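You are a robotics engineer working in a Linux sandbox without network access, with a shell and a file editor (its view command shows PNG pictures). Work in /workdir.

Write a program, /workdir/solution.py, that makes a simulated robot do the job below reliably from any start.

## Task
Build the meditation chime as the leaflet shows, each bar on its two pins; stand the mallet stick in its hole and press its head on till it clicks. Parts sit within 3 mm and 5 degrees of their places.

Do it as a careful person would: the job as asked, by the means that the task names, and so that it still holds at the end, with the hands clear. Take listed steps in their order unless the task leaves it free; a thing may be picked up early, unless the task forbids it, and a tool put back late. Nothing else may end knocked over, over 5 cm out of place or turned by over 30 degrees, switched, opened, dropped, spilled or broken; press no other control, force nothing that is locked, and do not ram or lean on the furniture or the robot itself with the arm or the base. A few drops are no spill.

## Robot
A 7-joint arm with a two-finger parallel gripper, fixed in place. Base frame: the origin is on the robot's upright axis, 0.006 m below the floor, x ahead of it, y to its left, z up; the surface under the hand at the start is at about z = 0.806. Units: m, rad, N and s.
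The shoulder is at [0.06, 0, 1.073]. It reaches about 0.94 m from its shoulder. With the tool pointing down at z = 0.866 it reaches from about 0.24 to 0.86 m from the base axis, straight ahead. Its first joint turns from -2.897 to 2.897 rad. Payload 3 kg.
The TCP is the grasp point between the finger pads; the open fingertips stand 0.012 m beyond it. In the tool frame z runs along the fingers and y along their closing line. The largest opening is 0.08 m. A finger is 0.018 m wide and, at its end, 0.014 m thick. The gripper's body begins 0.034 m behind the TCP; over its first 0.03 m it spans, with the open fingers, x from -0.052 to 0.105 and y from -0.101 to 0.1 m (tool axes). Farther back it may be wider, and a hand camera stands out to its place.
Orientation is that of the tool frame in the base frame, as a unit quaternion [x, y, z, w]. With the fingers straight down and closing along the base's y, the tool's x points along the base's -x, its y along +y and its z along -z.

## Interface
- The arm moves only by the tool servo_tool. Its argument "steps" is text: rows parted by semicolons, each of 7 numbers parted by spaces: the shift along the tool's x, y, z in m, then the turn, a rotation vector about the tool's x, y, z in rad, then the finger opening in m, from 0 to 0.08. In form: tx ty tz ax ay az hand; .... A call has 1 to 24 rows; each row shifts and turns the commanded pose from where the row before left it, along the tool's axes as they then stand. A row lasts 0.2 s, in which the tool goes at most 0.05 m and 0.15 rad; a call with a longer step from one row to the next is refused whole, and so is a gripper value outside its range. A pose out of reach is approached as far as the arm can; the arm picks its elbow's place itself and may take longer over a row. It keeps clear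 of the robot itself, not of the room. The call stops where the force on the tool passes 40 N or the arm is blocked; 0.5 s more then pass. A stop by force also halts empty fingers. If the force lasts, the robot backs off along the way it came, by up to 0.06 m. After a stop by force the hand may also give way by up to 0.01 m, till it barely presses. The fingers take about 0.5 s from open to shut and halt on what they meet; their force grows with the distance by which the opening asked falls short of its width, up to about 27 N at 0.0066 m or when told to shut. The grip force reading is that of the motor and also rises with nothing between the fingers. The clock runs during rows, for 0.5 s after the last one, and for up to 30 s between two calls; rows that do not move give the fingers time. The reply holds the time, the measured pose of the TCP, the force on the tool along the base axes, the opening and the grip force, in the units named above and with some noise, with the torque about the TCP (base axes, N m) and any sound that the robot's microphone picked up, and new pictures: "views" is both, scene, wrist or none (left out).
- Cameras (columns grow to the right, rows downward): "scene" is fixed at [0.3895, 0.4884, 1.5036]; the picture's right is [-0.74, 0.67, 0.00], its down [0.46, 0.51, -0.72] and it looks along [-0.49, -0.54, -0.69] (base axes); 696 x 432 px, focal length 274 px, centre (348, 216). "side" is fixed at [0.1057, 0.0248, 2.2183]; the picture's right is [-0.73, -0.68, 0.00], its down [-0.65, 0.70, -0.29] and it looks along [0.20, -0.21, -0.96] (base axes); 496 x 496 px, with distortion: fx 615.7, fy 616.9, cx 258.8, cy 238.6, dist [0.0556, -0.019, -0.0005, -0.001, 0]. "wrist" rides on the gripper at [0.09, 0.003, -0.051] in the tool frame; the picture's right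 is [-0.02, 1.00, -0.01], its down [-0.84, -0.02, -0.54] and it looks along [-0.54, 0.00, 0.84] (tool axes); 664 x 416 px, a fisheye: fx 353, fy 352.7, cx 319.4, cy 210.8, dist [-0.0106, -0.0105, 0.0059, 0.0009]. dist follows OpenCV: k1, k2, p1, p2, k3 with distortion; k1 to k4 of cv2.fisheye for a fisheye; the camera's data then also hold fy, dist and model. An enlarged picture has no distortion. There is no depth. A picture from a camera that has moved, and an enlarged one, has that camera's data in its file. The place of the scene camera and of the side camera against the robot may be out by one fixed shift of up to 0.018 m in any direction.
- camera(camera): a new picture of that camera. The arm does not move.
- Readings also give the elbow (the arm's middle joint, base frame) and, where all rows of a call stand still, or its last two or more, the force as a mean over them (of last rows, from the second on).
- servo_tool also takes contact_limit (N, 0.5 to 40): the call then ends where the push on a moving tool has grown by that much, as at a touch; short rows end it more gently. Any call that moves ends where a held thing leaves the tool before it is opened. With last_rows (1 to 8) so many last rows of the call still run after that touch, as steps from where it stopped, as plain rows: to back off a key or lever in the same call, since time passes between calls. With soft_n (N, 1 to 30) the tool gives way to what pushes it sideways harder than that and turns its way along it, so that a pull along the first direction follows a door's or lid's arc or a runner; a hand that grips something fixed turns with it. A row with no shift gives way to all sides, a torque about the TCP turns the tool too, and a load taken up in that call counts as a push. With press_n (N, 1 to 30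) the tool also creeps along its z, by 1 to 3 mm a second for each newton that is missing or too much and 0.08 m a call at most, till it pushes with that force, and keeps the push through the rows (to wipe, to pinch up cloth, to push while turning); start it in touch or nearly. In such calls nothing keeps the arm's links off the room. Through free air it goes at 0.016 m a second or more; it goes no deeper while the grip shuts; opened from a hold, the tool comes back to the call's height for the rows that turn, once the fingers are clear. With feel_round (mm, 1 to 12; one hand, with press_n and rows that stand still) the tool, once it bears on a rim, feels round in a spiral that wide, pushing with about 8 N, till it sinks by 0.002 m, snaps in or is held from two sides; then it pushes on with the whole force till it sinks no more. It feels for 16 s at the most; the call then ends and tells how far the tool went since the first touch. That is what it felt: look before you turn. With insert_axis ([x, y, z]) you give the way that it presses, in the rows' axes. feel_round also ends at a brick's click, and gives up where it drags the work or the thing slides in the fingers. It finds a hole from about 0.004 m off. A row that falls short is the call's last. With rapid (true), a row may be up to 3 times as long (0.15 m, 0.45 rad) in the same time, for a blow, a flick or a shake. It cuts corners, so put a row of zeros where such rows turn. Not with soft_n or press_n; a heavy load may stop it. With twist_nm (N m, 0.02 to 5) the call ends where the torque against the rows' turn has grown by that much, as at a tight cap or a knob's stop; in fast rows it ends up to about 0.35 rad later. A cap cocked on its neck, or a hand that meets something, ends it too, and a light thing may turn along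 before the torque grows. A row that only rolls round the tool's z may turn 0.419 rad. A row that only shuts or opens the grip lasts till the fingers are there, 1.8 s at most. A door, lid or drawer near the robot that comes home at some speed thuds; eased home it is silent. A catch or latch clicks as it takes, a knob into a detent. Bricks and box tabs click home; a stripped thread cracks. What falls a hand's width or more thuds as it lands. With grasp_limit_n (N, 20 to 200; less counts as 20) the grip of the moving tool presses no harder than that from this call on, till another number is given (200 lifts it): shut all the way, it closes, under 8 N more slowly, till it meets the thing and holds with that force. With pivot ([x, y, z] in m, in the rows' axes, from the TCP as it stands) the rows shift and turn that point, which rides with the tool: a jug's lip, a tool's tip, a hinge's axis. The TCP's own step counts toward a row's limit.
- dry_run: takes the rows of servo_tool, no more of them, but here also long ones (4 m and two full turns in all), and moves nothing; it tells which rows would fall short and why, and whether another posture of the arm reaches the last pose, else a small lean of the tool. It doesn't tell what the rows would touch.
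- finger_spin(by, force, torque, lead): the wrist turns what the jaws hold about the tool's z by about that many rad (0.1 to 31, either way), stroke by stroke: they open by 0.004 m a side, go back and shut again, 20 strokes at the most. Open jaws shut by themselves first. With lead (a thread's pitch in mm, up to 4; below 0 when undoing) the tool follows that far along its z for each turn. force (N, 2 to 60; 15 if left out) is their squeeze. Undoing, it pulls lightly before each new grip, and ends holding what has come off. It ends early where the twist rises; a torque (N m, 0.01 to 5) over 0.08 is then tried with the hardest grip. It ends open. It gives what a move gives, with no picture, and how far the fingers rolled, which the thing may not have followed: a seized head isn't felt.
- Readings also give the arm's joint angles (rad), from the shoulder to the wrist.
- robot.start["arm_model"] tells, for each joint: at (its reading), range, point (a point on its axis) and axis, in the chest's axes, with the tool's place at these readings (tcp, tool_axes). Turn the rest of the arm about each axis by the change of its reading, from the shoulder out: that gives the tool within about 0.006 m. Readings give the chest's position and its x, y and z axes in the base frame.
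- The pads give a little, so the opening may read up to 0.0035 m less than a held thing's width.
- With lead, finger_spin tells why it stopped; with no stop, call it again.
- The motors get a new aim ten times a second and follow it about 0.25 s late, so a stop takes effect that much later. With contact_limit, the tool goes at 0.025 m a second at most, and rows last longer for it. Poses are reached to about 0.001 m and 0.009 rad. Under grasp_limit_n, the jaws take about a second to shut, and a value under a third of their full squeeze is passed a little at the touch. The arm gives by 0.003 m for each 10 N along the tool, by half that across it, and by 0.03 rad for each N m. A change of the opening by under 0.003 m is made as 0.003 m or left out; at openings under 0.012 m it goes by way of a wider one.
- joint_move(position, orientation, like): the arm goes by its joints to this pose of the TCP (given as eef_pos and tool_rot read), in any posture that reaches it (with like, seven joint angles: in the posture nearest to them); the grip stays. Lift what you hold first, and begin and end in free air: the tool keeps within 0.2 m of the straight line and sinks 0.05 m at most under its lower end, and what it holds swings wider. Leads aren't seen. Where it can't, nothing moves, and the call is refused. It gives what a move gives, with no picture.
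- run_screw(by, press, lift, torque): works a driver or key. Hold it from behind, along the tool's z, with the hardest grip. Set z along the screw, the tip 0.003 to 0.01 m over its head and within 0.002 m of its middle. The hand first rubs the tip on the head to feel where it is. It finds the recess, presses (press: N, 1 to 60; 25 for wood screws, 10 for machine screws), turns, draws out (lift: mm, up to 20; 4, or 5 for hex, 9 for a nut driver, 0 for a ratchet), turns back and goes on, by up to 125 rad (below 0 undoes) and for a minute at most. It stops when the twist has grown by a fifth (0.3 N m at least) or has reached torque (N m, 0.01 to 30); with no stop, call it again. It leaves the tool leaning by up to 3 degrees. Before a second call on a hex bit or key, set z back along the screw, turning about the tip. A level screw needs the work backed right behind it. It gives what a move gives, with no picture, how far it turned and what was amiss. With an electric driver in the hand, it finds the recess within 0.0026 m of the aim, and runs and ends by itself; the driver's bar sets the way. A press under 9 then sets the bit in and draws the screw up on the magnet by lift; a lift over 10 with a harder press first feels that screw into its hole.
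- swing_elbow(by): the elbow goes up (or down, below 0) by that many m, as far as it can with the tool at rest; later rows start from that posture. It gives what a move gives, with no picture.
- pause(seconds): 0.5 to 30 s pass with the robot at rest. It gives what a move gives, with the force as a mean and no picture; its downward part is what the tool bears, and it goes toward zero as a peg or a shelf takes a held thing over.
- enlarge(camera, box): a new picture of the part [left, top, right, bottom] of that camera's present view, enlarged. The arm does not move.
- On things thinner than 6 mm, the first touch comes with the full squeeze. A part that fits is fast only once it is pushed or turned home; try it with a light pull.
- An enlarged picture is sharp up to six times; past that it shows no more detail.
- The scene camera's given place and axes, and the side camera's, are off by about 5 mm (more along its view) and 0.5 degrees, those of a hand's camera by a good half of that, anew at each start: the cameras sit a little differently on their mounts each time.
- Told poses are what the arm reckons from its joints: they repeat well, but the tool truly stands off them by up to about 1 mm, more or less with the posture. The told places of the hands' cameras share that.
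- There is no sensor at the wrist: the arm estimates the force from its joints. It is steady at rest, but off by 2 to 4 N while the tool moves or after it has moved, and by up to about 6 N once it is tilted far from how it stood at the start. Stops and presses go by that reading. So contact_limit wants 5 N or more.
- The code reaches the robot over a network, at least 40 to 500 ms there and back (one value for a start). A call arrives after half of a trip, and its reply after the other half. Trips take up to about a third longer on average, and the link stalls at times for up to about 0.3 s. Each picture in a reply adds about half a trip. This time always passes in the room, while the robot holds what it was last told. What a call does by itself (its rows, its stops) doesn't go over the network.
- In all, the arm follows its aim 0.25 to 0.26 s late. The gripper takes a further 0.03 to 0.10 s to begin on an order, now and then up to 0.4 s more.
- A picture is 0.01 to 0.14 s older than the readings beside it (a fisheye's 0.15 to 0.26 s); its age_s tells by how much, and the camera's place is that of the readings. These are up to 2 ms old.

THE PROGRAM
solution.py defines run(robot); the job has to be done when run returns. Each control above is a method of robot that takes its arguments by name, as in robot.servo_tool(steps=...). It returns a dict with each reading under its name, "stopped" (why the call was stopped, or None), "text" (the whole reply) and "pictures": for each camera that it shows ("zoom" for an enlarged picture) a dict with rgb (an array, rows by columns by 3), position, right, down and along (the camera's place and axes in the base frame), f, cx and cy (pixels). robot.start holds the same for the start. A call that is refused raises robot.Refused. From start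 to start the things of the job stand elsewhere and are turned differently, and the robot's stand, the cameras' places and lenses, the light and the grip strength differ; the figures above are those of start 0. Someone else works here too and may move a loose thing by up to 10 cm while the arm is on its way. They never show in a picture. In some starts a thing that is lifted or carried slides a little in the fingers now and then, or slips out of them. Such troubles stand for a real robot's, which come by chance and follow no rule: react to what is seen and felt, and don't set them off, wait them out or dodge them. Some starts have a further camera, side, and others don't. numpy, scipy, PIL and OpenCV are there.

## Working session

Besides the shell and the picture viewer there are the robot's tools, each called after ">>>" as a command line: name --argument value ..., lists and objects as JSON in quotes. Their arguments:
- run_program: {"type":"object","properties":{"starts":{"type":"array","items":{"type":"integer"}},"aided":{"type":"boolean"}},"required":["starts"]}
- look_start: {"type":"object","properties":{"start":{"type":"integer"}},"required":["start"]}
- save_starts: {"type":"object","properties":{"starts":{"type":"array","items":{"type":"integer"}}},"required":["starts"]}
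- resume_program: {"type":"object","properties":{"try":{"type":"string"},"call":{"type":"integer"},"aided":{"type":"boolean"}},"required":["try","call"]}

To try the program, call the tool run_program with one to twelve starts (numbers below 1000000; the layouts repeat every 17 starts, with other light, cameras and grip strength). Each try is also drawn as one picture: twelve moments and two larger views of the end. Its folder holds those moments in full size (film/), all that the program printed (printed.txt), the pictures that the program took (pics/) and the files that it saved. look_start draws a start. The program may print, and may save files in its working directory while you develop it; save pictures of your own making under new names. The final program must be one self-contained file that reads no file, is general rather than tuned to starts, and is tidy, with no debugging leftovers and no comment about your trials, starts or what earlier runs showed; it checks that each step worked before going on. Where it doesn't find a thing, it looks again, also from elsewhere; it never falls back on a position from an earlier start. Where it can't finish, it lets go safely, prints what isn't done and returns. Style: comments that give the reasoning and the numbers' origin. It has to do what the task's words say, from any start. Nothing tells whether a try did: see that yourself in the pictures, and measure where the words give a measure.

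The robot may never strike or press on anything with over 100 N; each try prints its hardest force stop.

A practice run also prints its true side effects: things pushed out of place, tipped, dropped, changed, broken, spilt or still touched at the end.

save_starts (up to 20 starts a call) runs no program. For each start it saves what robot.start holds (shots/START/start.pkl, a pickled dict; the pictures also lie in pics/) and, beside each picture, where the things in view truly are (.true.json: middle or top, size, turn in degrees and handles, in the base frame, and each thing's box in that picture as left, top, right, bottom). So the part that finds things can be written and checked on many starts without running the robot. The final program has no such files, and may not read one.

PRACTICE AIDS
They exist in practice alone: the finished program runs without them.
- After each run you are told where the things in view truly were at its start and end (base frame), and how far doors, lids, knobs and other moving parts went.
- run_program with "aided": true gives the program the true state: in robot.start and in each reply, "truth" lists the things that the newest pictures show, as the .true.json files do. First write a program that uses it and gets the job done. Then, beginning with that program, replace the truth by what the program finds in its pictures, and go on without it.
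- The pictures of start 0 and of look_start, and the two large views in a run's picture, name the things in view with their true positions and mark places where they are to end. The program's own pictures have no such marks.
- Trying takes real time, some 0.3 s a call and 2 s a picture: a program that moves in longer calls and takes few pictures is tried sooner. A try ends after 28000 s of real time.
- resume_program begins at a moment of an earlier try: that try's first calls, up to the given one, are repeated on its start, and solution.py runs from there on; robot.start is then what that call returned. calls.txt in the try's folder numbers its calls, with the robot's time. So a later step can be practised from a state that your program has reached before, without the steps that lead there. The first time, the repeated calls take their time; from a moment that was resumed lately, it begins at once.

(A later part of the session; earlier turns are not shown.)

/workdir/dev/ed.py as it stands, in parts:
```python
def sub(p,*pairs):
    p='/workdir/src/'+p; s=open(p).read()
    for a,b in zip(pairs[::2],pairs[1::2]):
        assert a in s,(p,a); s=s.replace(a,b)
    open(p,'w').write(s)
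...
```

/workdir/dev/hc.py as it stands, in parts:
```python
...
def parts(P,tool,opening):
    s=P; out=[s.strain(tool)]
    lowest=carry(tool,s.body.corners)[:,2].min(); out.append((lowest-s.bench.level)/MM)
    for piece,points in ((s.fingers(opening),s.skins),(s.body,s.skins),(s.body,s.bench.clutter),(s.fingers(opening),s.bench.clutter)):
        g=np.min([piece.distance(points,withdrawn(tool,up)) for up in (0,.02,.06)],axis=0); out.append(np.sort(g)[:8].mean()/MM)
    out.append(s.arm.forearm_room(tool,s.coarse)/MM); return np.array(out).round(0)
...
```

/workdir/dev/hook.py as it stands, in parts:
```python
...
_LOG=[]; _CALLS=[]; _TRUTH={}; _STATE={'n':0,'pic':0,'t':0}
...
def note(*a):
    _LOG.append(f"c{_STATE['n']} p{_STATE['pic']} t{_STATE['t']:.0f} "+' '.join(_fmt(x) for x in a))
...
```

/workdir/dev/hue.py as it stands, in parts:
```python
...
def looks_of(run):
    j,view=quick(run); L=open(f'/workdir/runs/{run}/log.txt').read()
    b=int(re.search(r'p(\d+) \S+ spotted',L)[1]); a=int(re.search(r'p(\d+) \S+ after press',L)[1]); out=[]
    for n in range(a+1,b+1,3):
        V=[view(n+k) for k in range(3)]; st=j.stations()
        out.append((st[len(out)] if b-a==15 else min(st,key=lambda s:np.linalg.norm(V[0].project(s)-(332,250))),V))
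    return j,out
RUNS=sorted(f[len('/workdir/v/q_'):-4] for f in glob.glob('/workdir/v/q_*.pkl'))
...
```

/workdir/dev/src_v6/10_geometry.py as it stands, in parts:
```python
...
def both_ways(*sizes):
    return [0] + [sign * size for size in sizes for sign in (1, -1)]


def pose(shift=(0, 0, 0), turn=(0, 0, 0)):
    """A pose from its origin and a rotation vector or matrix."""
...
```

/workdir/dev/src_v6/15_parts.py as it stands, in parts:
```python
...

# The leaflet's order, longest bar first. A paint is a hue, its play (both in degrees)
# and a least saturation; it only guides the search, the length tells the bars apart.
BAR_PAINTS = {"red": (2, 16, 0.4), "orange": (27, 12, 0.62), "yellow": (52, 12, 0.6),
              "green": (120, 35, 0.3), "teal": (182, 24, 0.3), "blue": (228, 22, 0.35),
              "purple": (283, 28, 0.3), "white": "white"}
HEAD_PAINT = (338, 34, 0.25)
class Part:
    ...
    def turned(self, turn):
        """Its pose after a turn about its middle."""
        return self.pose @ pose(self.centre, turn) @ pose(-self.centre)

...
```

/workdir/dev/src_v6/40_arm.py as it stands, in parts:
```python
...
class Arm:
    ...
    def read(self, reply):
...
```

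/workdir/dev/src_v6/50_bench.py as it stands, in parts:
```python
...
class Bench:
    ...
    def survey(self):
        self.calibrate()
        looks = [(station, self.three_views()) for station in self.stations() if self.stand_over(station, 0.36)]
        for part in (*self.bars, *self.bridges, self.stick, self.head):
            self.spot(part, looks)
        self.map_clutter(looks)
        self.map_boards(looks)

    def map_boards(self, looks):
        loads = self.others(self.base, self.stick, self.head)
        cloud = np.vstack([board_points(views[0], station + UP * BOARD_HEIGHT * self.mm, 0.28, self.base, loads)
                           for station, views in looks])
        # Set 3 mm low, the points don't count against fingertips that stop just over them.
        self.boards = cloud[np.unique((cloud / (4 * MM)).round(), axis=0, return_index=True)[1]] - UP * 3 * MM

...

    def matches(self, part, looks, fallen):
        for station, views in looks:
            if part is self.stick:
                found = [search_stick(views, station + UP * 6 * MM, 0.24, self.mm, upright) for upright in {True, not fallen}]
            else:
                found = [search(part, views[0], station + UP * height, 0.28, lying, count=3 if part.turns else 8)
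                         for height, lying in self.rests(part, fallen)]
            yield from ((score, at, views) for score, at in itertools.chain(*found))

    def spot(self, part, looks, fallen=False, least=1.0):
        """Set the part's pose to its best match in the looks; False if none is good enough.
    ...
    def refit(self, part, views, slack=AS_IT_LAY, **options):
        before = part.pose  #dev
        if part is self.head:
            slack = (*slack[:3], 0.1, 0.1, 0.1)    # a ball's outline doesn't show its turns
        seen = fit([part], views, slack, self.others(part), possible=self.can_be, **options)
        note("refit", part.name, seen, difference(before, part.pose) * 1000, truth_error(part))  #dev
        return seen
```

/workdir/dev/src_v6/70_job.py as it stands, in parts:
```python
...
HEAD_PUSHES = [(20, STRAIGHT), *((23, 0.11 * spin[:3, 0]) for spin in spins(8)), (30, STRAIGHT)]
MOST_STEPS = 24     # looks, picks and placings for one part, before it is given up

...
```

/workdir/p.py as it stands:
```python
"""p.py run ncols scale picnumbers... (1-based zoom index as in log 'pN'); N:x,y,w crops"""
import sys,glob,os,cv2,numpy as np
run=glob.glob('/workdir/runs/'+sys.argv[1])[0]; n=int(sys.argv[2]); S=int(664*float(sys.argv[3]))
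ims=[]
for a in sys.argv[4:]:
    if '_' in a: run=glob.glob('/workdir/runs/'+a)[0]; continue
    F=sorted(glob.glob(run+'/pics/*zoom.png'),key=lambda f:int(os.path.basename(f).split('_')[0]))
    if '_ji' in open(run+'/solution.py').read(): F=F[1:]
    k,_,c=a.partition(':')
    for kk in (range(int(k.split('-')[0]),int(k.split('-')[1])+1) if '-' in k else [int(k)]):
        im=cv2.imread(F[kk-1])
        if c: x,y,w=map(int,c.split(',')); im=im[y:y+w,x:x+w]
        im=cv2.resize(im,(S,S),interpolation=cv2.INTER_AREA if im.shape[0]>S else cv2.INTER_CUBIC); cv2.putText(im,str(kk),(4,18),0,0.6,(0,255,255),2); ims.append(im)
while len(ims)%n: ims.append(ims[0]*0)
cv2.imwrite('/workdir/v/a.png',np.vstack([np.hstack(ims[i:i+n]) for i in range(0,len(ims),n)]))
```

```bash
cd /workdir && python3 - <<'E'
import sys; sys.path.insert(0,'dev')
from ed import *
sub('15_parts.py','''# The leaflet's order, longest bar first. A paint is a hue, its play (both in degrees)
# and a least saturation; it only guides the search, the length tells the bars apart.
BAR_PAINTS = {"red": (2, 16, 0.4), "orange": (27, 12, 0.62), "yellow": (52, 12, 0.6),
              "green": (120, 35, 0.3), "teal": (182, 24, 0.3), "blue": (228, 22, 0.35),
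              "purple": (283, 28, 0.3), "white": "white"}''','''# The leaflet's order, longest bar first. A paint is a hue and its play, in degrees as the
# hand camera shows them, and the saturation below which it is more likely bare wood.
BAR_PAINTS = {"red": (3, 13, 0.4), "orange": (25, 12, 0.58), "yellow": (47, 13, 0.53),
              "green": (120, 33, 0.28), "teal": (182, 28, 0.3), "blue": (226, 18, 0.35),
              "purple": (280, 30, 0.26), "white": "white"}''')
sub('50_bench.py','''        for part in (*self.bars, *self.bridges, self.stick, self.head):
            self.spot(part, looks)
''','''        self.match_paints(looks)
        for part in (*self.bars, *self.bridges, self.stick, self.head):
            self.spot(part, looks)
''','''    def map_boards(self, looks):
''','''    def match_paints(self, looks):
        """A colour cast can shift red, orange and yellow by half the step between them, so they are matched as a set."""
        warm = {bar: bar.paint for bar in self.bars[:3]}

        def repaint(shift):
            for bar, (hue, play, saturation) in warm.items():
                bar.paint = (hue + shift, play, saturation)

        def score(shift):
            repaint(shift)
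            return sum(max((match[0] for match in self.matches(bar, looks)), default=0) for bar in warm)

        repaint(max(both_ways(5, 10, 15), key=score))
        note("paints", self.bars[0].paint[0] - 3)  #dev

    def map_boards(self, looks):
''','def matches(self, part, looks, fallen):','def matches(self, part, looks, fallen=False):')
E
cat > dev/hue2.py <<'E'
exec(open('/workdir/dev/hue.py').read())
for run in RUNS[::-1][int(sys.argv[1])::2]:
    j,looks=looks_of(run); old=[b.pose for b in j.bars]
    for p in j.parts[1:]: p.pose=None
    t=time.time(); j.match_paints(looks); t=time.time()-t
    for b in j.bars: j.spot(b,looks)
    sc=[float(l.split()[6]) for l in _LOG if 'spotted' in l]; _LOG.clear()
    print(run[9:],j.bars[0].paint[0]-3,f'{t:.0f}s',min(sc),[b.name for b,o in zip(j.bars,old) if b.pose is None or o is None or np.linalg.norm((b.pose-o)[:2,3])>.012] or '',end=' | ',flush=True)
E
export OMP_NUM_THREADS=1; timeout 570 python3 dev/hue2.py 0 > v/h0.txt 2>&1 & timeout 570 python3 dev/hue2.py 1 > v/h1.txt 2>&1; wait; cat v/h0.txt v/h1.txt
```

```text
311 -10 25s 1.37 ['orange bar', 'yellow bar'] | 306 5 27s 1.36  | 301 10 26s 1.38  | 218 -5 27s 1.32  | 215 5 25s 1.37  | 209 0 24s 1.33  | 116 5 25s 1.35  | 113 0 26s 1.35  | 110 -5 32s 1.36  | 108 5 24s 1.29  | 104 0 24s 1.37  | 102 5 26s 1.35  | 33 -5 27s 1.26  | 30 -5 30s 1.27  | 22 0 29s 1.3  | 309 5 26s 1.3  | 303 5 27s 1.35  | 300 5 25s 1.35  | 217 0 27s 1.37  | 213 -5 24s 1.29  | 204 -5 26s 1.34  | 114 5 33s 1.29  | 112 5 28s 1.38  | 109 5 27s 1.37  | 105 0 28s 1.35  | 103 5 27s 1.32  | 38 5 29s 1.36  | 32 5 30s 1.38  | 26 0 27s 1.37  | 9 10 27s 1.36  | 
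```

```bash
cd /workdir && ./P 059_start303 81 141 | grep -E "plan|SETBACK|grip|at grasp|lay down|spotted|touch" | cut -c1-120 | head -60; python3 p.py 059_start303 6 0.32 88 90 98 101 102 107 109 119 124 129 134 139
```

```text
p81 plan 1.92 1.71 [0.0 -0.0 5.2] [0.0 0.0 -57.3] -16.21 33.18
p82 plan 1.72 1.71 [-0.0 -0.0 5.1] [0.0 0.0 -57.3] -16.39 33.18
p83 at grasp [-0.3 0.3 -0.0 1.6 0.7 2.6] [-1.5 -0.4 0.8] 33.10
p83 gripped 18.40 19.18 35.30 [-1.7 -0.4 0.6]
p83 SETBACK the white bar slipped out of the fingers
p86 spotted white bar 1.28 
p88 plan 22.71 15.14 [-12.5 -4.1 6.2] [-0.0 0.0 -57.3] -57.22 29.18
p89 plan 22.83 12.44 [-10.7 -0.2 7.3] [-8.6 0.0 -56.7] -57.05 24.18
p90 move ended row 6: touch [-0.1 -0.4 -8.0 -1.7 -0.3 4.3] [-1.5 0.0 0.3]
p90 at grasp [0.1 0.3 -8.0 -1.7 -0.3 4.3] [-1.5 0.0 0.3] 24.10
p90 SETBACK something is in the hand's way
p92 plan 25.38 15.14 [-12.5 -4.2 6.6] [0.0 0.0 -57.3] 122.88 29.18
p93 plan 18.93 7.94 [-12.5 -0.1 6.1] [0.0 0.0 -57.3] 123.17 24.18
p94 move ended row 8: touch [0.6 1.8 -6.0 3.4 4.3 -0.1] [-2.1 -0.3 0.7]
p94 at grasp [0.4 0.8 -6.9 3.4 4.3 -0.1] [-2.1 -0.3 0.7] 24.50
p94 SETBACK something is in the hand's way
p96 plan 29.77 20.53 [-38.3 -3.4 8.1] [-8.6 0.0 -56.7] -56.90 29.18
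p97 plan 29.86 26.53 [-38.3 -4.2 7.3] [-8.6 0.0 -56.7] -56.86 29.18
p98 move ended row 7: touch [-0.2 -2.0 -7.7 -0.7 0.9 -1.1] [-1.7 -1.1 0.8]
p98 at grasp [-0.1 -1.0 -8.2 -0.7 0.9 -1.1] [-1.7 -1.1 0.8] 28.80
p98 SETBACK something is in the hand's way
p100 plan 30.60 20.53 [-38.3 -3.2 7.7] [-8.6 0.0 -56.7] 123.19 29.18
p101 plan 28.31 26.53 [-38.3 -4.2 7.4] [-8.6 0.0 -56.7] 123.08 29.18
p102 at grasp [-0.3 -0.0 -0.0 -1.0 3.4 -0.8] [-1.7 -0.6 0.5] 29.50
p102 gripped 18.00 19.18 35.70 [-1.6 -2.8 0.5]
p102 SETBACK the white bar slipped out of the fingers
p105 spotted white bar 1.25 False
p105 spotted white bar 1.27 
p107 plan 22.29 16.54 [25.2 2.5 -14.8] [0.0 -6.9 56.9] -55.59 25.03
p108 plan 27.67 19.10 [14.4 6.3 -15.9] [-8.6 -6.9 56.2] -56.68 30.03
p109 at grasp [-0.3 -0.6 -0.1 -2.0 0.3 -4.6] [-1.7 -1.5 -0.1] 29.50
p109 gripped 0.00 19.18 27.50 [-1.7 -1.5 -0.4]
p109 SETBACK the fingers missed the white bar
p111 SETBACK the white bar isn't where it was
p114 spotted white bar 1.25 False
p114 spotted white bar 1.00 False
p117 spotted white bar 1.25 False
p117 spotted white bar 1.34 
p119 plan 42.12 1.71 [0.0 -0.0 5.9] [-0.0 0.0 -57.3] -62.22 33.18 DRAG [-0.0 -15.0 -0.7]
p120 plan 41.17 1.71 [0.0 -0.0 5.6] [-0.0 0.0 -57.3] -62.14 33.18 DRAG [-0.0 -15.0 -0.4]
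p120 move ended row 21: touch [-3.3 0.7 -7.2 1.9 -4.0 0.0] [-1.1 -1.2 1.6]
p120 touch True [-0.3 1.2 2.8] [4.9 14.2 0.0]
p122 plan 15.91 4.85 [-12.5 -0.0 5.8] [-0.0 0.0 -57.3] -50.12 33.18
p123 plan 16.33 4.85 [-12.5 -0.0 5.6] [-0.0 0.0 -57.3] -50.09 33.18
p124 at grasp [0.2 -0.2 -0.1 -4.2 5.1 4.3] [-0.5 -2.2 0.8] 33.50
p124 gripped 18.40 19.18 34.90 [-0.4 -3.4 3.1]
p124 SETBACK the white bar slipped out of the fingers
p127 spotted white bar 1.25 False
p127 spotted white bar 1.26 
p129 plan 36.60 25.50 [1.8 2.7 -9.8] [-8.6 -22.1 52.2] -52.37 29.98
p130 plan 38.44 25.70 [25.1 2.2 -8.9] [0.0 -22.0 52.9] -51.77 35.94
p131 move ended row 16: touch [-1.1 0.4 -2.7 -1.9 -2.7 -0.8] [-1.6 -0.9 1.0]
p131 at grasp [-0.3 0.3 -2.0 -1.9 -2.7 -0.8] [-1.6 -0.9 1.0] 36.40
p131 gripped 18.00 19.18 35.20 [-1.6 -0.7 0.8]
p131 lay down 15.57 [0.0 0.1 -10.0]
p131 move ended row 19: touch [-1.8 0.5 -5.0 -1.6 -5.1 0.2] [0.3 -1.4 1.0]
p134 plan 2.72 1.71 [0.0 0.0 -12.8] [-0.0 -0.0 57.3] 127.33 33.18
p135 plan 1.71 1.71 [0.0 0.0 -12.9] [-0.0 -0.0 57.3] 127.29 33.18
p136 at grasp [0.2 0.2 0.4 0.4 3.9 -3.9] [-0.7 -1.6 -0.1] 33.10
p136 gripped 18.40 19.18 34.70 [-1.2 -1.6 0.1]
```

View /workdir/v/a.png

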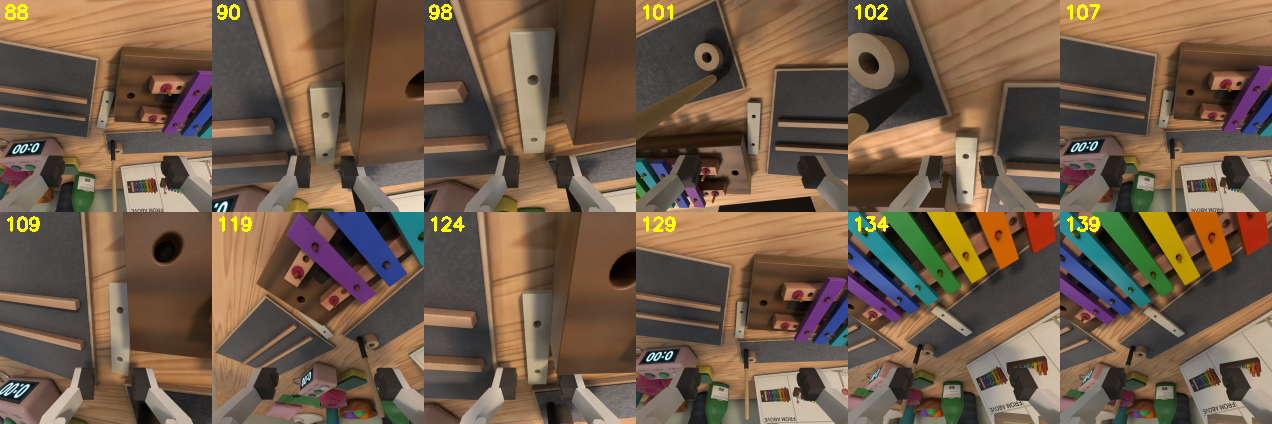

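```bash
cd /workdir && python3 - <<'E'
import sys; sys.path.insert(0,'dev')
from ed import *
sub('50_bench.py','both_ways(5, 10, 15)','both_ways(6, 12)','''        note("refit", part.name''','''        if part in self.bars and part.pose[2, 2] < 0:
            part.pose = part.turned((np.pi, 0, 0))  # its two faces are alike
        note("refit", part.name''')
E
grep -B3 "slipped" runs/059_start303/log.txt | cut -c1-150; echo; ./P 059_start300 31 33 | cut -c1-120 | tail -7;  ./P 059_start301 31 33 | cut -c1-120 | tail -6; ./P 059_start309 109 112 | cut -c1-100 | grep refit; python3 p.py 059_start300 2 0.6 32 33; cp v/a.png v/b.png; python3 p.py 059_start301 2 0.6 32 33; python3 -c "
import cv2,numpy as np; cv2.imwrite('v/a.png',np.hstack([cv2.imread('v/b.png'),cv2.imread('v/a.png')]))"
```

```text
c281 p83 t530 travel at 114.64
c282 p83 t534   > servo_tool stopped in row 10: the held thing left the tool; the commanded pose is now the measured one {} [-1.6, 0.3, -0.1] 0.00
c282 p83 t534 move ended stopped in row 10: the held thing left the tool; the commanded pose is [-17.1 -38.4 -1.1 -1.2 2.6 -27.1] [-1.6 0.3 -0.1]
c282 p83 t534 SETBACK the white bar slipped out of the fingers
--
c349 p102 t706 gripped 18.00 19.18 35.70 [-1.6 -2.8 0.5]
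c350 p102 t708   > servo_tool stopped in row 7: the held thing left the tool; the commanded pose is now the measured one {} [-0.6, -1.6, 0.2] 0.00
c350 p102 t708 move ended stopped in row 7: the held thing left the tool; the commanded pose is  [-0.7 -0.8 1.1 -1.0 3.4 -0.8] [-0.6 -1.6 0.2]
c350 p102 t708 SETBACK the white bar slipped out of the fingers
--
c424 p124 t918 gripped 18.40 19.18 34.90 [-0.4 -3.4 3.1]
c425 p124 t920   > servo_tool stopped in row 7: the held thing left the tool; the commanded pose is now the measured one {} [-0.1, -1.5, 0.3] 0.00
c425 p124 t920 move ended stopped in row 7: the held thing left the tool; the commanded pose is  [0.3 0.4 0.0 -6.2 5.2 4.3] [-0.1 -1.5 0.3]
c425 p124 t920 SETBACK the white bar slipped out of the fingers
--
c646 p171 t1474 gripped 18.00 19.18 35.20 [-1.0 -0.8 0.5]
c647 p171 t1476   > servo_tool stopped in row 7: the held thing left the tool; the commanded pose is now the measured one {} [-1.6, -0.7, 1.0] 0.00
c647 p171 t1476 move ended stopped in row 7: the held thing left the tool; the commanded pose is  [-0.8 0.5 -0.8 -2.6 -1.1 1.5] [-1.6 -0.7 1.0]
c647 p171 t1476 SETBACK the white bar slipped out of the fingers

p31 off aim [0.9 0.1 -1.7 2.2 0.3 0.7]
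p32 refit bridge 0.98 [0.5 -0.1 -0.1 13.4 -0.9 0.8] 
p32 plan 6.39 1.71 [-0.0 0.0 -2.9] [0.0 0.0 -57.3] 35.25 31.99
p32 travel at 121.57
p33 refit bridge 0.49 [-0.2 1.3 1.1 -25.1 5.5 -4.5] 
p33 SETBACK the bridge isn't where it was
p33 travel at 225.63
p32 refit bridge 1.00 [-0.1 0.0 -0.1 13.5 -1.6 1.9] 
p32 plan 28.14 8.50 [-0.0 0.7 0.2] [0.0 -8.6 -56.6] 33.92 33.64
p32 travel at 124.22
p33 refit bridge 0.62 [-0.2 -0.0 0.1 1.0 -0.1 -0.0] 
p33 SETBACK the bridge isn't where it was
p33 travel at 241.29
p109 refit head 0.99 [-0.1 0.2 0.5 0.0 0.0 -0.0] 
p111 refit red bar 0.99 [0.4 -0.4 -0.4 3.2 -1.7 4.1] 
p111 refit orange bar 0.85 [0.0 0.3 0.0 0.8 0.6 4.1] 
p111 refit yellow bar 0.98 [-0.2 1.0 -0.1 0.3 0.9 4.5] 
p111 refit green bar 1.00 [0.3 1.3 -0.2 0.5 0.3 -1.8] 
p111 refit teal bar 0.98 [-0.6 1.4 -0.2 0.2 0.1 0.2] 
p111 refit blue bar 0.99 [-0.2 0.4 -0.3 -0.4 -0.4 5.4] 
p111 refit purple bar 0.98 [0.3 0.3 -0.3 -1.0 -0.3 3.5] 
p111 refit white bar 1.00 [-1.0 0.0 -0.2 0.3 0.8 8.7] 
p111 refit head 0.99 [0.2 0.3 -0.4 -0.0 -0.0 0.0] 
p112 refit orange bar 0.87 [-0.1 -0.5 0.5 7.1 7.0 8.4] 
```

View /workdir/v/a.png

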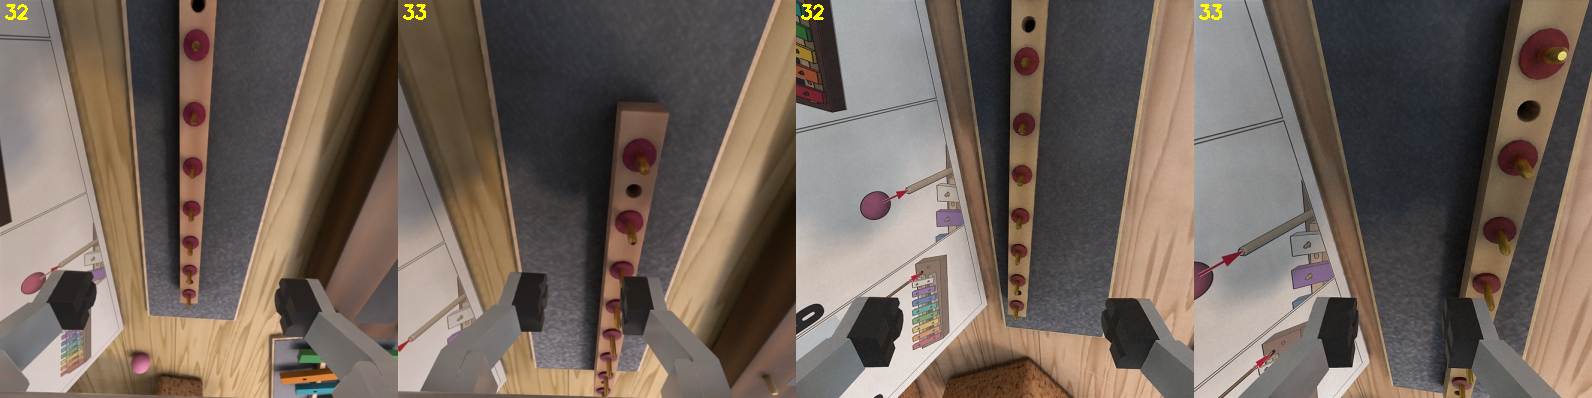

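```bash
cd /workdir && sed -i 's/^MOST_STEPS = 24 /MOST_STEPS = 36 /' src/70_job.py && ./build.sh; rm -rf dev/src_v7; cp -r src dev/src_v7
```

```text
2134 solution.py
```

>>> run_program --starts '[302,304,305,307,308,310]'

```text
start 302: the program ran to its end; ended at 723 s after 387 calls; force stops 0; side effects: none; picture: runs/060_start302/film.png
truly, at the start (base frame, m): chime base middle [0.534, 0.178, 0.824], turned -79.0 degrees; pin bridge middle [0.706, 0.246, 0.825], turned 88.0 degrees; pin bridge middle [0.762, 0.231, 0.825], turned 95.0 degrees; chime bar middle [0.475, 0.592, 0.82], turned -103.0 degrees; chime bar middle [0.568, -0.229, 0.82], turned 107.0 degrees; chime bar middle [0.538, -0.171, 0.82], turned 88.0 degrees; chime bar middle [0.534, -0.133, 0.82], turned 88.0 degrees; chime bar middle [0.491, 0.477, 0.82], turned -78.0 degrees; chime bar middle [0.511, 0.404, 0.82], turned 82.0 degrees; chime bar middle [0.508, 0.533, 0.82], turned -83.0 degrees; chime bar middle [0.527, -0.053, 0.82], turned -80.0 degrees; mallet stick middle [0.756, 0.064, 0.887], turned -75.0 degrees; mallet head middle [0.681, 0.435, 0.82], turned -100.0 degrees
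truly, at the end (base frame, m): chime base middle [0.534, 0.178, 0.824], turned -79.0 degrees; pin bridge middle [0.494, 0.185, 0.856], turned 104.0 degrees; pin bridge middle [0.569, 0.199, 0.856], turned 98.0 degrees; chime bar middle [0.507, 0.318, 0.864], turned -79.0 degrees; chime bar middle [0.514, 0.282, 0.864], turned 101.0 degrees; chime bar middle [0.521, 0.246, 0.864], turned 101.0 degrees; chime bar middle [0.527, 0.209, 0.864], turned 101.0 degrees; chime bar middle [0.535, 0.174, 0.864], turned -79.0 degrees; chime bar middle [0.542, 0.138, 0.864], turned 101.0 degrees; chime bar middle [0.548, 0.102, 0.864], turned -79.0 degrees; chime bar middle [0.555, 0.066, 0.864], turned -79.0 degrees; mallet stick middle [0.563, 0.025, 0.89], turned -64.0 degrees; mallet head middle [0.563, 0.025, 0.972], turned -122.0 degrees; bar board middle [0.548, -0.149, 0.807], turned -86.0 degrees; add key middle [0.728, -0.148, 0.857], slid to -0.0 (shut 0.0, open 0.002); bridge board middle [0.736, 0.236, 0.813], turned -86.0 degrees
truly, parts that move: middle bench drawer slides from 0 (shut) to 360 (open) mm: 0 at the start, 0 to 0 on the way, 0 at the end; add key slides from 0 (shut) to 2 (open) mm: -0 at the start, -0 to -0 on the way, -0 at the end; start key slides from 0 (shut) to 2 (open) mm: -0 at the start, -0 to -0 on the way, -0 at the end; mat spray trigger turns from 0 (shut) to 20 (open) degrees: -0 at the start, -0 to -0 on the way, -0 at the end; clear key slides from 0 (shut) to 2 (open) mm: -0 at the start, -0 to -0 on the way, -0 at the end
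The chime is built, and the mallet stands in its hole with its head on.

start 304: the program ran to its end; ended at 1126 s after 646 calls; force stops 0; side effects: none; picture: runs/060_start304/film.png
truly, at the start (base frame, m): chime base middle [0.397, 0.459, 0.825], turned -53.0 degrees; pin bridge middle [0.5, 0.592, 0.826], turned 145.0 degrees; pin bridge middle [0.533, 0.646, 0.826], turned -45.0 degrees; chime bar middle [0.136, 0.651, 0.82], turned 152.0 degrees; chime bar middle [0.6, 0.233, 0.82], turned -35.0 degrees; chime bar middle [0.192, 0.602, 0.82], turned 152.0 degrees; chime bar middle [0.041, 0.733, 0.82], turned 128.0 degrees; chime bar middle [0.685, 0.16, 0.82], turned -29.0 degrees; chime bar middle [0.544, 0.295, 0.82], turned 142.0 degrees; chime bar middle [0.081, 0.691, 0.82], turned 128.0 degrees; chime bar middle [0.642, 0.205, 0.82], turned 146.0 degrees; mallet stick middle [0.64, 0.495, 0.888], turned -151.0 degrees; mallet head middle [0.326, 0.707, 0.82], turned 157.0 degrees; bar board middle [0.12, 0.677, 0.807], turned -41.0 degrees
truly, at the end (base frame, m): chime base middle [0.397, 0.459, 0.825], turned -53.0 degrees; pin bridge middle [0.358, 0.448, 0.857], turned -50.0 degrees; pin bridge middle [0.42, 0.494, 0.857], turned -56.0 degrees; chime bar middle [0.311, 0.573, 0.865], turned 127.0 degrees; chime bar middle [0.333, 0.545, 0.865], turned -53.0 degrees; chime bar middle [0.356, 0.515, 0.865], turned 127.0 degrees; chime bar middle [0.377, 0.486, 0.865], turned 127.0 degrees; chime bar middle [0.399, 0.456, 0.865], turned -53.0 degrees; chime bar middle [0.422, 0.427, 0.865], turned 127.0 degrees; chime bar middle [0.444, 0.398, 0.865], turned 127.0 degrees; chime bar middle [0.465, 0.368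, 0.865], turned 127.0 degrees; mallet stick middle [0.491, 0.335, 0.891], turned -141.0 degrees; mallet head middle [0.491, 0.335, 0.974], turned 135.0 degrees; bar board middle [0.627, 0.23, 0.807], turned -41.0 degrees; add key middle [0.74, 0.353, 0.857], slid to -0.0 (shut 0.0, open 0.002); start key middle [0.77, 0.326, 0.857], slid to -0.0 (shut 0.0, open 0.002)
truly, parts that move: middle bench drawer slides from 0 (shut) to 360 (open) mm: 0 at the start, 0 to 0 on the way, 0 at the end; add key slides from 0 (shut) to 2 (open) mm: -0 at the start, -0 to -0 on the way, -0 at the end; start key slides from 0 (shut) to 2 (open) mm: -0 at the start, -0 to -0 on the way, -0 at the end; clear key slides from 0 (shut) to 2 (open) mm: -0 at the start, -0 to -0 on the way, -0 at the end; mat spray trigger turns from 0 (shut) to 20 (open) degrees: -0 at the start, -0 to -0 on the way, -0 at the end
The chime is built, and the mallet stands in its hole with its head on.

start 305: the program ran to its end; ended at 792 s after 441 calls; force stops 0; side effects: none; picture: runs/060_start305/film.png
truly, at the start (base frame, m): chime base middle [0.49, 0.14, 0.834], turned -84.0 degrees; pin bridge middle [0.671, 0.166, 0.835], turned 81.0 degrees; pin bridge middle [0.729, 0.212, 0.835], turned -105.0 degrees; chime bar middle [0.525, 0.598, 0.831], turned 67.0 degrees; chime bar middle [0.514, 0.464, 0.831], turned -106.0 degrees; chime bar middle [0.459, -0.138, 0.831], turned -80.0 degrees; chime bar middle [0.48, -0.301, 0.831], turned 114.0 degrees; chime bar middle [0.501, 0.392, 0.831], turned 77.0 degrees; chime bar middle [0.53, 0.508, 0.831], turned -107.0 degrees; chime bar middle [0.446, -0.094, 0.831], turned -68.0 degrees; chime bar middle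 [0.465, -0.233, 0.831], turned 80.0 degrees; mallet stick middle [0.664, -0.055, 0.896], turned 139.0 degrees; mallet head middle [0.689, 0.337, 0.83], turned 167.0 degrees; bridge board middle [0.695, 0.143, 0.823], turned -93.0 degrees; bar board middle [0.513, 0.495, 0.818], turned -102.0 degrees
truly, at the end (base frame, m): chime base middle [0.49, 0.14, 0.834], turned -84.0 degrees; pin bridge middle [0.451, 0.149, 0.865], turned 100.0 degrees; pin bridge middle [0.526, 0.158, 0.865], turned -87.0 degrees; chime bar middle [0.474, 0.278, 0.872], turned 97.0 degrees; chime bar middle [0.479, 0.242, 0.872], turned -84.0 degrees; chime bar middle [0.483, 0.207, 0.872], turned -83.0 degrees; chime bar middle [0.486, 0.171, 0.872], turned 97.0 degrees; chime bar middle [0.491, 0.135, 0.872], turned -83.0 degrees; chime bar middle [0.496, 0.1, 0.872], turned -83.0 degrees; chime bar middle [0.5, 0.064, 0.872], turned -83.0 degrees; chime bar middle [0.502, 0.028, 0.872], turned 97.0 degrees; mallet stick middle [0.507, -0.011, 0.899], turned 146.0 degrees; mallet head middle [0.507, -0.011, 0.979], turned 143.0 degrees; add key middle [0.646, -0.2, 0.867], slid to -0.0 (shut 0.0, open 0.002); bar board middle [0.463, -0.189, 0.818], turned -79.0 degrees; start key middle [0.645, -0.24, 0.867], slid to -0.0 (shut 0.0, open 0.002)
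truly, parts that move: add key slides from 0 (shut) to 2 (open) mm: -0 at the start, -0 to -0 on the way, -0 at the end; middle bench drawer slides from 0 (shut) to 360 (open) mm: 0 at the start, 0 to 0 on the way, 0 at the end; start key slides from 0 (shut) to 2 (open) mm: -0 at the start, -0 to -0 on the way, -0 at the end; mat spray trigger turns from 0 (shut) to 20 (open) degrees: -0 at the start, -0 to -0 on the way, -0 at the end; clear key slides from 0 (shut) to 2 (open) mm: -0 at the start, -0 to -0 on the way, -0 at the end
The chime is built, and the mallet stands in its hole with its head on.

start 307: the program ran to its end; ended at 956 s after 527 calls; force stops 1, the hardest at 40 N; side effects: none; picture: runs/060_start307/film.png
truly, at the start (base frame, m): chime base middle [0.387, 0.442, 0.829], turned -43.0 degrees; pin bridge middle [0.525, 0.58, 0.829], turned 130.0 degrees; pin bridge middle [0.556, 0.604, 0.829], turned -52.0 degrees; chime bar middle [0.077, 0.726, 0.825], turned -50.0 degrees; chime bar middle [0.631, 0.212, 0.825], turned 126.0 degrees; chime bar middle [0.176, 0.612, 0.825], turned -42.0 degrees; chime bar middle [0.684, 0.139, 0.825], turned 132.0 degrees; chime bar middle [0.59, 0.305, 0.825], turned 114.0 degrees; chime bar middle [0.127, 0.66, 0.825], turned -58.0 degrees; chime bar middle [0.232, 0.598, 0.825], turned 141.0 degrees; chime bar middle [0.668, 0.191, 0.825], turned 122.0 degrees; mallet stick middle [0.663, 0.461, 0.89], turned -82.0 degrees; mallet head middle [0.363, 0.721, 0.824], turned 47.0 degrees; bar board middle [0.149, 0.658, 0.812], turned -44.0 degrees; bridge board middle [0.53, 0.596, 0.818], turned -45.0 degrees
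truly, at the end (base frame, m): chime base middle [0.387, 0.442, 0.829], turned -43.0 degrees; pin bridge middle [0.351, 0.425, 0.86], turned 140.0 degrees; pin bridge middle [0.403, 0.479, 0.86], turned -47.0 degrees; chime bar middle [0.286, 0.539, 0.867], turned -44.0 degrees; chime bar middle [0.312, 0.514, 0.867], turned 137.0 degrees; chime bar middle [0.338, 0.489, 0.867], turned -43.0 degrees; chime bar middle [0.363, 0.465, 0.867], turned 137.0 degrees; chime bar middle [0.39, 0.439, 0.867], turned 137.0 degrees; chime bar middle [0.415, 0.415, 0.867], turned -43.0 degrees; chime bar middle [0.442, 0.391, 0.867], turned 137.0 degrees; chime bar middle [0.466, 0.366, 0.867], turned 137.0 degrees; mallet stick middle [0.498, 0.338, 0.893], turned -76.0 degrees; mallet head middle [0.498, 0.338, 0.973], turned 4.0 degrees; bar board middle [0.647, 0.205, 0.812], turned -54.0 degrees; bridge board middle [0.53, 0.596, 0.818], turned -45.0 degrees; add key middle [0.772, 0.33, 0.862], slid to -0.0 (shut 0.0, open 0.002)
truly, parts that move: middle bench drawer slides from 0 (shut) to 360 (open) mm: 0 at the start, 0 to 0 on the way, 0 at the end; add key slides from 0 (shut) to 2 (open) mm: -0 at the start, -0 to -0 on the way, -0 at the end; start key slides from 0 (shut) to 2 (open) mm: -0 at the start, -0 to -0 on the way, -0 at the end; clear key slides from 0 (shut) to 2 (open) mm: -0 at the start, -0 to -0 on the way, -0 at the end
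The chime is built, and the mallet stands in its hole with its head on.

start 308: the program ran to its end; ended at 695 s after 370 calls; force stops 0; side effects: none; picture: runs/060_start308/film.png
truly, at the start (base frame, m): chime base middle [0.355, 0.349, 0.833], turned -4.0 degrees; pin bridge middle [0.327, 0.547, 0.833], turned -7.0 degrees; pin bridge middle [0.313, 0.598, 0.833], turned 1.0 degrees; chime bar middle [0.63, 0.344, 0.83], turned -22.0 degrees; chime bar middle [0.07, 0.375, 0.83], turned -13.0 degrees; chime bar middle [0.126, 0.398, 0.83], turned -5.0 degrees; chime bar middle [0.785, 0.328, 0.83], turned 4.0 degrees; chime bar middle [-0.072, 0.362, 0.83], turned 6.0 degrees; chime bar middle [-0.011, 0.362, 0.83], turned 18.0 degrees; chime bar middle [0.716, 0.352, 0.83], turned -172.0 degrees; chime bar middle [0.583, 0.354, 0.83], turned 147.0 degrees; mallet stick middle [0.522, 0.565, 0.89], turned -68.0 degrees; mallet head middle [0.056, 0.651, 0.82], turned -43.0 degrees; bar board middle [0.036, 0.381, 0.817], turned 5.0 degrees; bridge board middle [0.324, 0.565, 0.822], turned -2.0 degrees; middle bench drawer middle [0.351, 0.462, 0.677], slid to 0.0 (shut 0.0, open 0.36)
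truly, at the end (base frame, m): chime base middle [0.355, 0.349, 0.833], turned -4.0 degrees; pin bridge middle [0.34, 0.315, 0.862], turned -1.0 degrees; pin bridge middle [0.346, 0.385, 0.862], turned -7.0 degrees; chime bar middle [0.225, 0.359, 0.869], turned -4.0 degrees; chime bar middle [0.258, 0.356, 0.869], turned -4.0 degrees; chime bar middle [0.293, 0.354, 0.869], turned -4.0 degrees; chime bar middle [0.326, 0.351, 0.869], turned -4.0 degrees; chime bar middle [0.359, 0.349, 0.869], turned -4.0 degrees; chime bar middle [0.394, 0.345, 0.869], turned -4.0 degrees; chime bar middle [0.427, 0.344, 0.869], turned 176.0 degrees; chime bar middle [0.46, 0.341, 0.869], turned 176.0 degrees; mallet stick middle [0.499, 0.339, 0.893], turned -69.0 degrees; mallet head middle [0.499, 0.339, 0.969], turned -107.0 degrees; bar board middle [0.675, 0.341, 0.817], turned 0.0 degrees
truly, parts that move: middle bench drawer slides from 0 (shut) to 360 (open) mm: 0 at the start, 0 to 0 on the way, 0 at the end; add key slides from 0 (shut) to 2 (open) mm: -0 at the start, -0 to -0 on the way, -0 at the end; start key slides from 0 (shut) to 2 (open) mm: -0 at the start, -0 to -0 on the way, -0 at the end; clear key slides from 0 (shut) to 2 (open) mm: -0 at the start, -0 to -0 on the way, -0 at the end; mat spray trigger turns from 0 (shut) to 20 (open) degrees: -0 at the start, -0 to -0 on the way, -0 at the end
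The chime is built, and the mallet stands in its hole with its head on.

start 310: the program ran to its end; ended at 1921 s after 968 calls; force stops 0; side effects: none; picture: runs/060_start310/film.png
truly, at the start (base frame, m): chime base middle [0.421, -0.02, 0.821], turned -92.0 degrees; pin bridge middle [0.593, -0.008, 0.821], turned 87.0 degrees; pin bridge middle [0.644, -0.004, 0.821], turned -100.0 degrees; chime bar middle [0.474, 0.407, 0.817], turned 71.0 degrees; chime bar middle [0.375, -0.311, 0.817], turned 101.0 degrees; chime bar middle [0.453, 0.297, 0.817], turned -94.0 degrees; chime bar middle [0.436, 0.216, 0.817], turned -83.0 degrees; chime bar middle [0.376, -0.232, 0.817], turned -104.0 degrees; chime bar middle [0.445, 0.337, 0.817], turned 84.0 degrees; chime bar middle [0.374, -0.409, 0.817], turned 102.0 degrees; chime bar middle [0.371, -0.358, 0.817], turned 90.0 degrees; mallet stick middle [0.611, -0.193, 0.88], turned 29.0 degrees; mallet head middle [0.638, 0.271, 0.808], turned 164.0 degrees; bar board middle [0.451, 0.311, 0.804], turned -99.0 degrees; pink shorts middle [0.476, 0.76, 0.827], its own corners (two of the hem, then the upper outer ends) [[0.525, 0.743, 0.797], [0.522, 0.863, 0.797], [0.412, 0.886, 0.8], [0.377, 0.75, 0.801]], the middle of its top edge [0.459, 0.838, 0.797], 17% lying open
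truly, at the end (base frame, m): chime base middle [0.362, 0.003, 0.821], turned -89.0 degrees; pin bridge middle [0.363, 0.001, 0.851], turned 91.0 degrees; pin bridge middle [0.644, -0.004, 0.821], turned -100.0 degrees; chime bar middle [0.474, 0.407, 0.817], turned 71.0 degrees; chime bar middle [0.375, -0.311, 0.817], turned 101.0 degrees; chime bar middle [0.453, 0.297, 0.817], turned -94.0 degrees; chime bar middle [0.436, 0.216, 0.817], turned -83.0 degrees; chime bar middle [0.376, -0.232, 0.817], turned -104.0 degrees; chime bar middle [0.445, 0.337, 0.817], turned 84.0 degrees; chime bar middle [0.374, -0.409, 0.817], turned 102.0 degrees; chime bar middle [0.371, -0.358, 0.817], turned 90.0 degrees; mallet stick middle [0.611, -0.193, 0.88], turned 29.0 degrees; mallet head middle [0.638, 0.271, 0.808], turned 164.0 degrees; bridge board middle [0.621, -0.01, 0.81], turned -93.0 degrees
truly, parts that move: middle bench drawer slides from 0 (shut) to 360 (open) mm: 0 at the start, 0 to 0 on the way, 0 at the end; add key slides from 0 (shut) to 2 (open) mm: -0 at the start, -0 to -0 on the way, -0 at the end; start key slides from 0 (shut) to 2 (open) mm: -0 at the start, -0 to -0 on the way, -0 at the end
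Stopped: the bridge couldn't be fitted. Not in place: bridge, bridge, red bar, orange bar, yellow bar, green bar, teal bar, blue bar, purple bar, white bar, stick, head.
```

```bash
cd /workdir; ./T 060 | cut -c1-420; ./P 060_start310 25 36 | grep -v "travel at" | grep -vE "^p25" | cut -c1-130 | head -50;  python3 p.py 060_start310 6 0.32 27 28 29 30 31 32 33 34 35 36 37 38
```

```text
#060_start302
p49 yellow: slidep50 g2 L =0.6
p107 review: =0.4
#060_start304
p31 bridge: !p33:bridge isn't bri+ g12 L =0.7
p44 red: g2 !p46:red bar slipped red+ g2 L =0.3
p63 yellow: slidep64 g7 L =0.7
p100 stick: !p102:stick isn't sti+ g5 L+ =2.0
p132 review: =1.0
#060_start305
p43 orange: g2 !p45:orange bar slipped ora+ g2 L =0.3
p68 teal: g10 !p70:teal bar slipped tea+ g2 L =0.5
p99 stick: g2 L+ =1.7
p120 review: =1.4
#060_start307
p43 orange: >p45:force on tool passed its limit at 40 N (re g4 !p45:orange bar slipped whi+ ora+ slidep51 g2 L =0.6
p97 stick: g3 L L L =25.8 g2 L+ =1.8
p130 review: =1.8
p132 red: =1.4
#060_start308
p106 review: =0.5
#060_start310
p25 bridge: g2 !p28:base isn't layp29 g15 layp32 g15 layp35 g15 !p38:bridge slipped bri? bri+ >p42:{'out of reach, approached as far as arm c g18 layp45 g15 layp50 g16 layp55 g15 layp60 g15 layp65 g16 layp70 g17 layp75 g17 layp80 g17 layp85 g15 layp90 g15 layp95 g19 layp100 g15 layp105 g16 layp110 g18 !p115:bridge slipped bri? bri+ g15 layp122 g16 layp127 g17 layp132 g14 layp137 g16 layp142 g17 la
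p26 refit bridge 0.98 [0.1 0.1 -0.1 14.5 -4.6 0.3] 
p26 plan 1.71 1.71 [-0.0 0.0 -3.3] [0.0 0.0 -57.3] 43.03 32.43
p27 refit bridge 0.99 [-0.3 0.2 -0.1 2.0 -0.7 0.2] 
p27 at grasp [-0.8 -0.6 0.4 0.1 2.3 -0.0] [1.6 -0.3 0.0] 32.00
p27 gripped 17.90 18.43 30.90 [0.9 -0.3 0.7]
p27 place cost 1.35
p28 refit bridge 1.00 [-0.4 0.0 0.0 -1.3 -1.8 -1.1] 
p28 in hand [1.2 0.0 -3.6] [4.0 1.3 -1000.0]
p28 chime 0.17 [6.3 -4.9 0.1 -0.1 -0.1 39.1] 
p28 SETBACK the base isn't where it was
p29 place cost inf
p29 lay down 13.17 [-0.0 -0.0 10.0]
p30 plan 14.86 1.71 [-0.0 0.0 -3.3] [0.0 0.0 -57.3] 45.43 32.43
p31 refit bridge 0.98 [0.2 -0.1 -0.4 2.1 0.4 0.4] 
p31 plan 15.34 1.71 [-0.0 0.0 -3.3] [0.0 0.0 -57.3] 45.40 32.43
p32 refit bridge 0.99 [-0.1 -0.1 0.3 -3.2 -0.6 0.1] 
p32 at grasp [-0.4 0.7 -0.1 -1.0 -0.0 -0.6] [0.7 -1.3 -0.6] 32.40
p32 gripped 17.90 18.43 31.10 [0.9 -1.2 -0.5]
p32 place cost inf
p32 lay down 12.99 [-0.0 0.0 10.0]
p33 plan 15.24 1.71 [-0.0 0.0 -3.3] [0.0 0.0 -57.3] 45.49 32.43
p34 refit bridge 0.96 [-0.1 -0.1 -0.7 -3.3 3.4 -0.9] 
p34 plan 15.39 1.71 [-0.0 0.0 -3.3] [0.0 0.0 -57.3] 45.46 32.43
p35 refit bridge 0.99 [0.4 -0.0 -0.0 1.5 -0.7 0.2] 
p35 at grasp [0.1 0.1 -0.2 2.5 -1.3 -2.1] [-0.6 -0.3 0.3] 32.80
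p35 gripped 17.90 18.43 30.40 [-0.7 -0.4 0.1]
p35 place cost inf
p35 lay down 12.97 [-0.0 0.0 10.0]
p36 plan 15.02 1.71 [-0.0 0.0 -3.3] [0.0 0.0 -57.3] 45.62 32.43
p36 off aim [-0.3 1.0 -1.9 -2.9 1.5 1.4]
```

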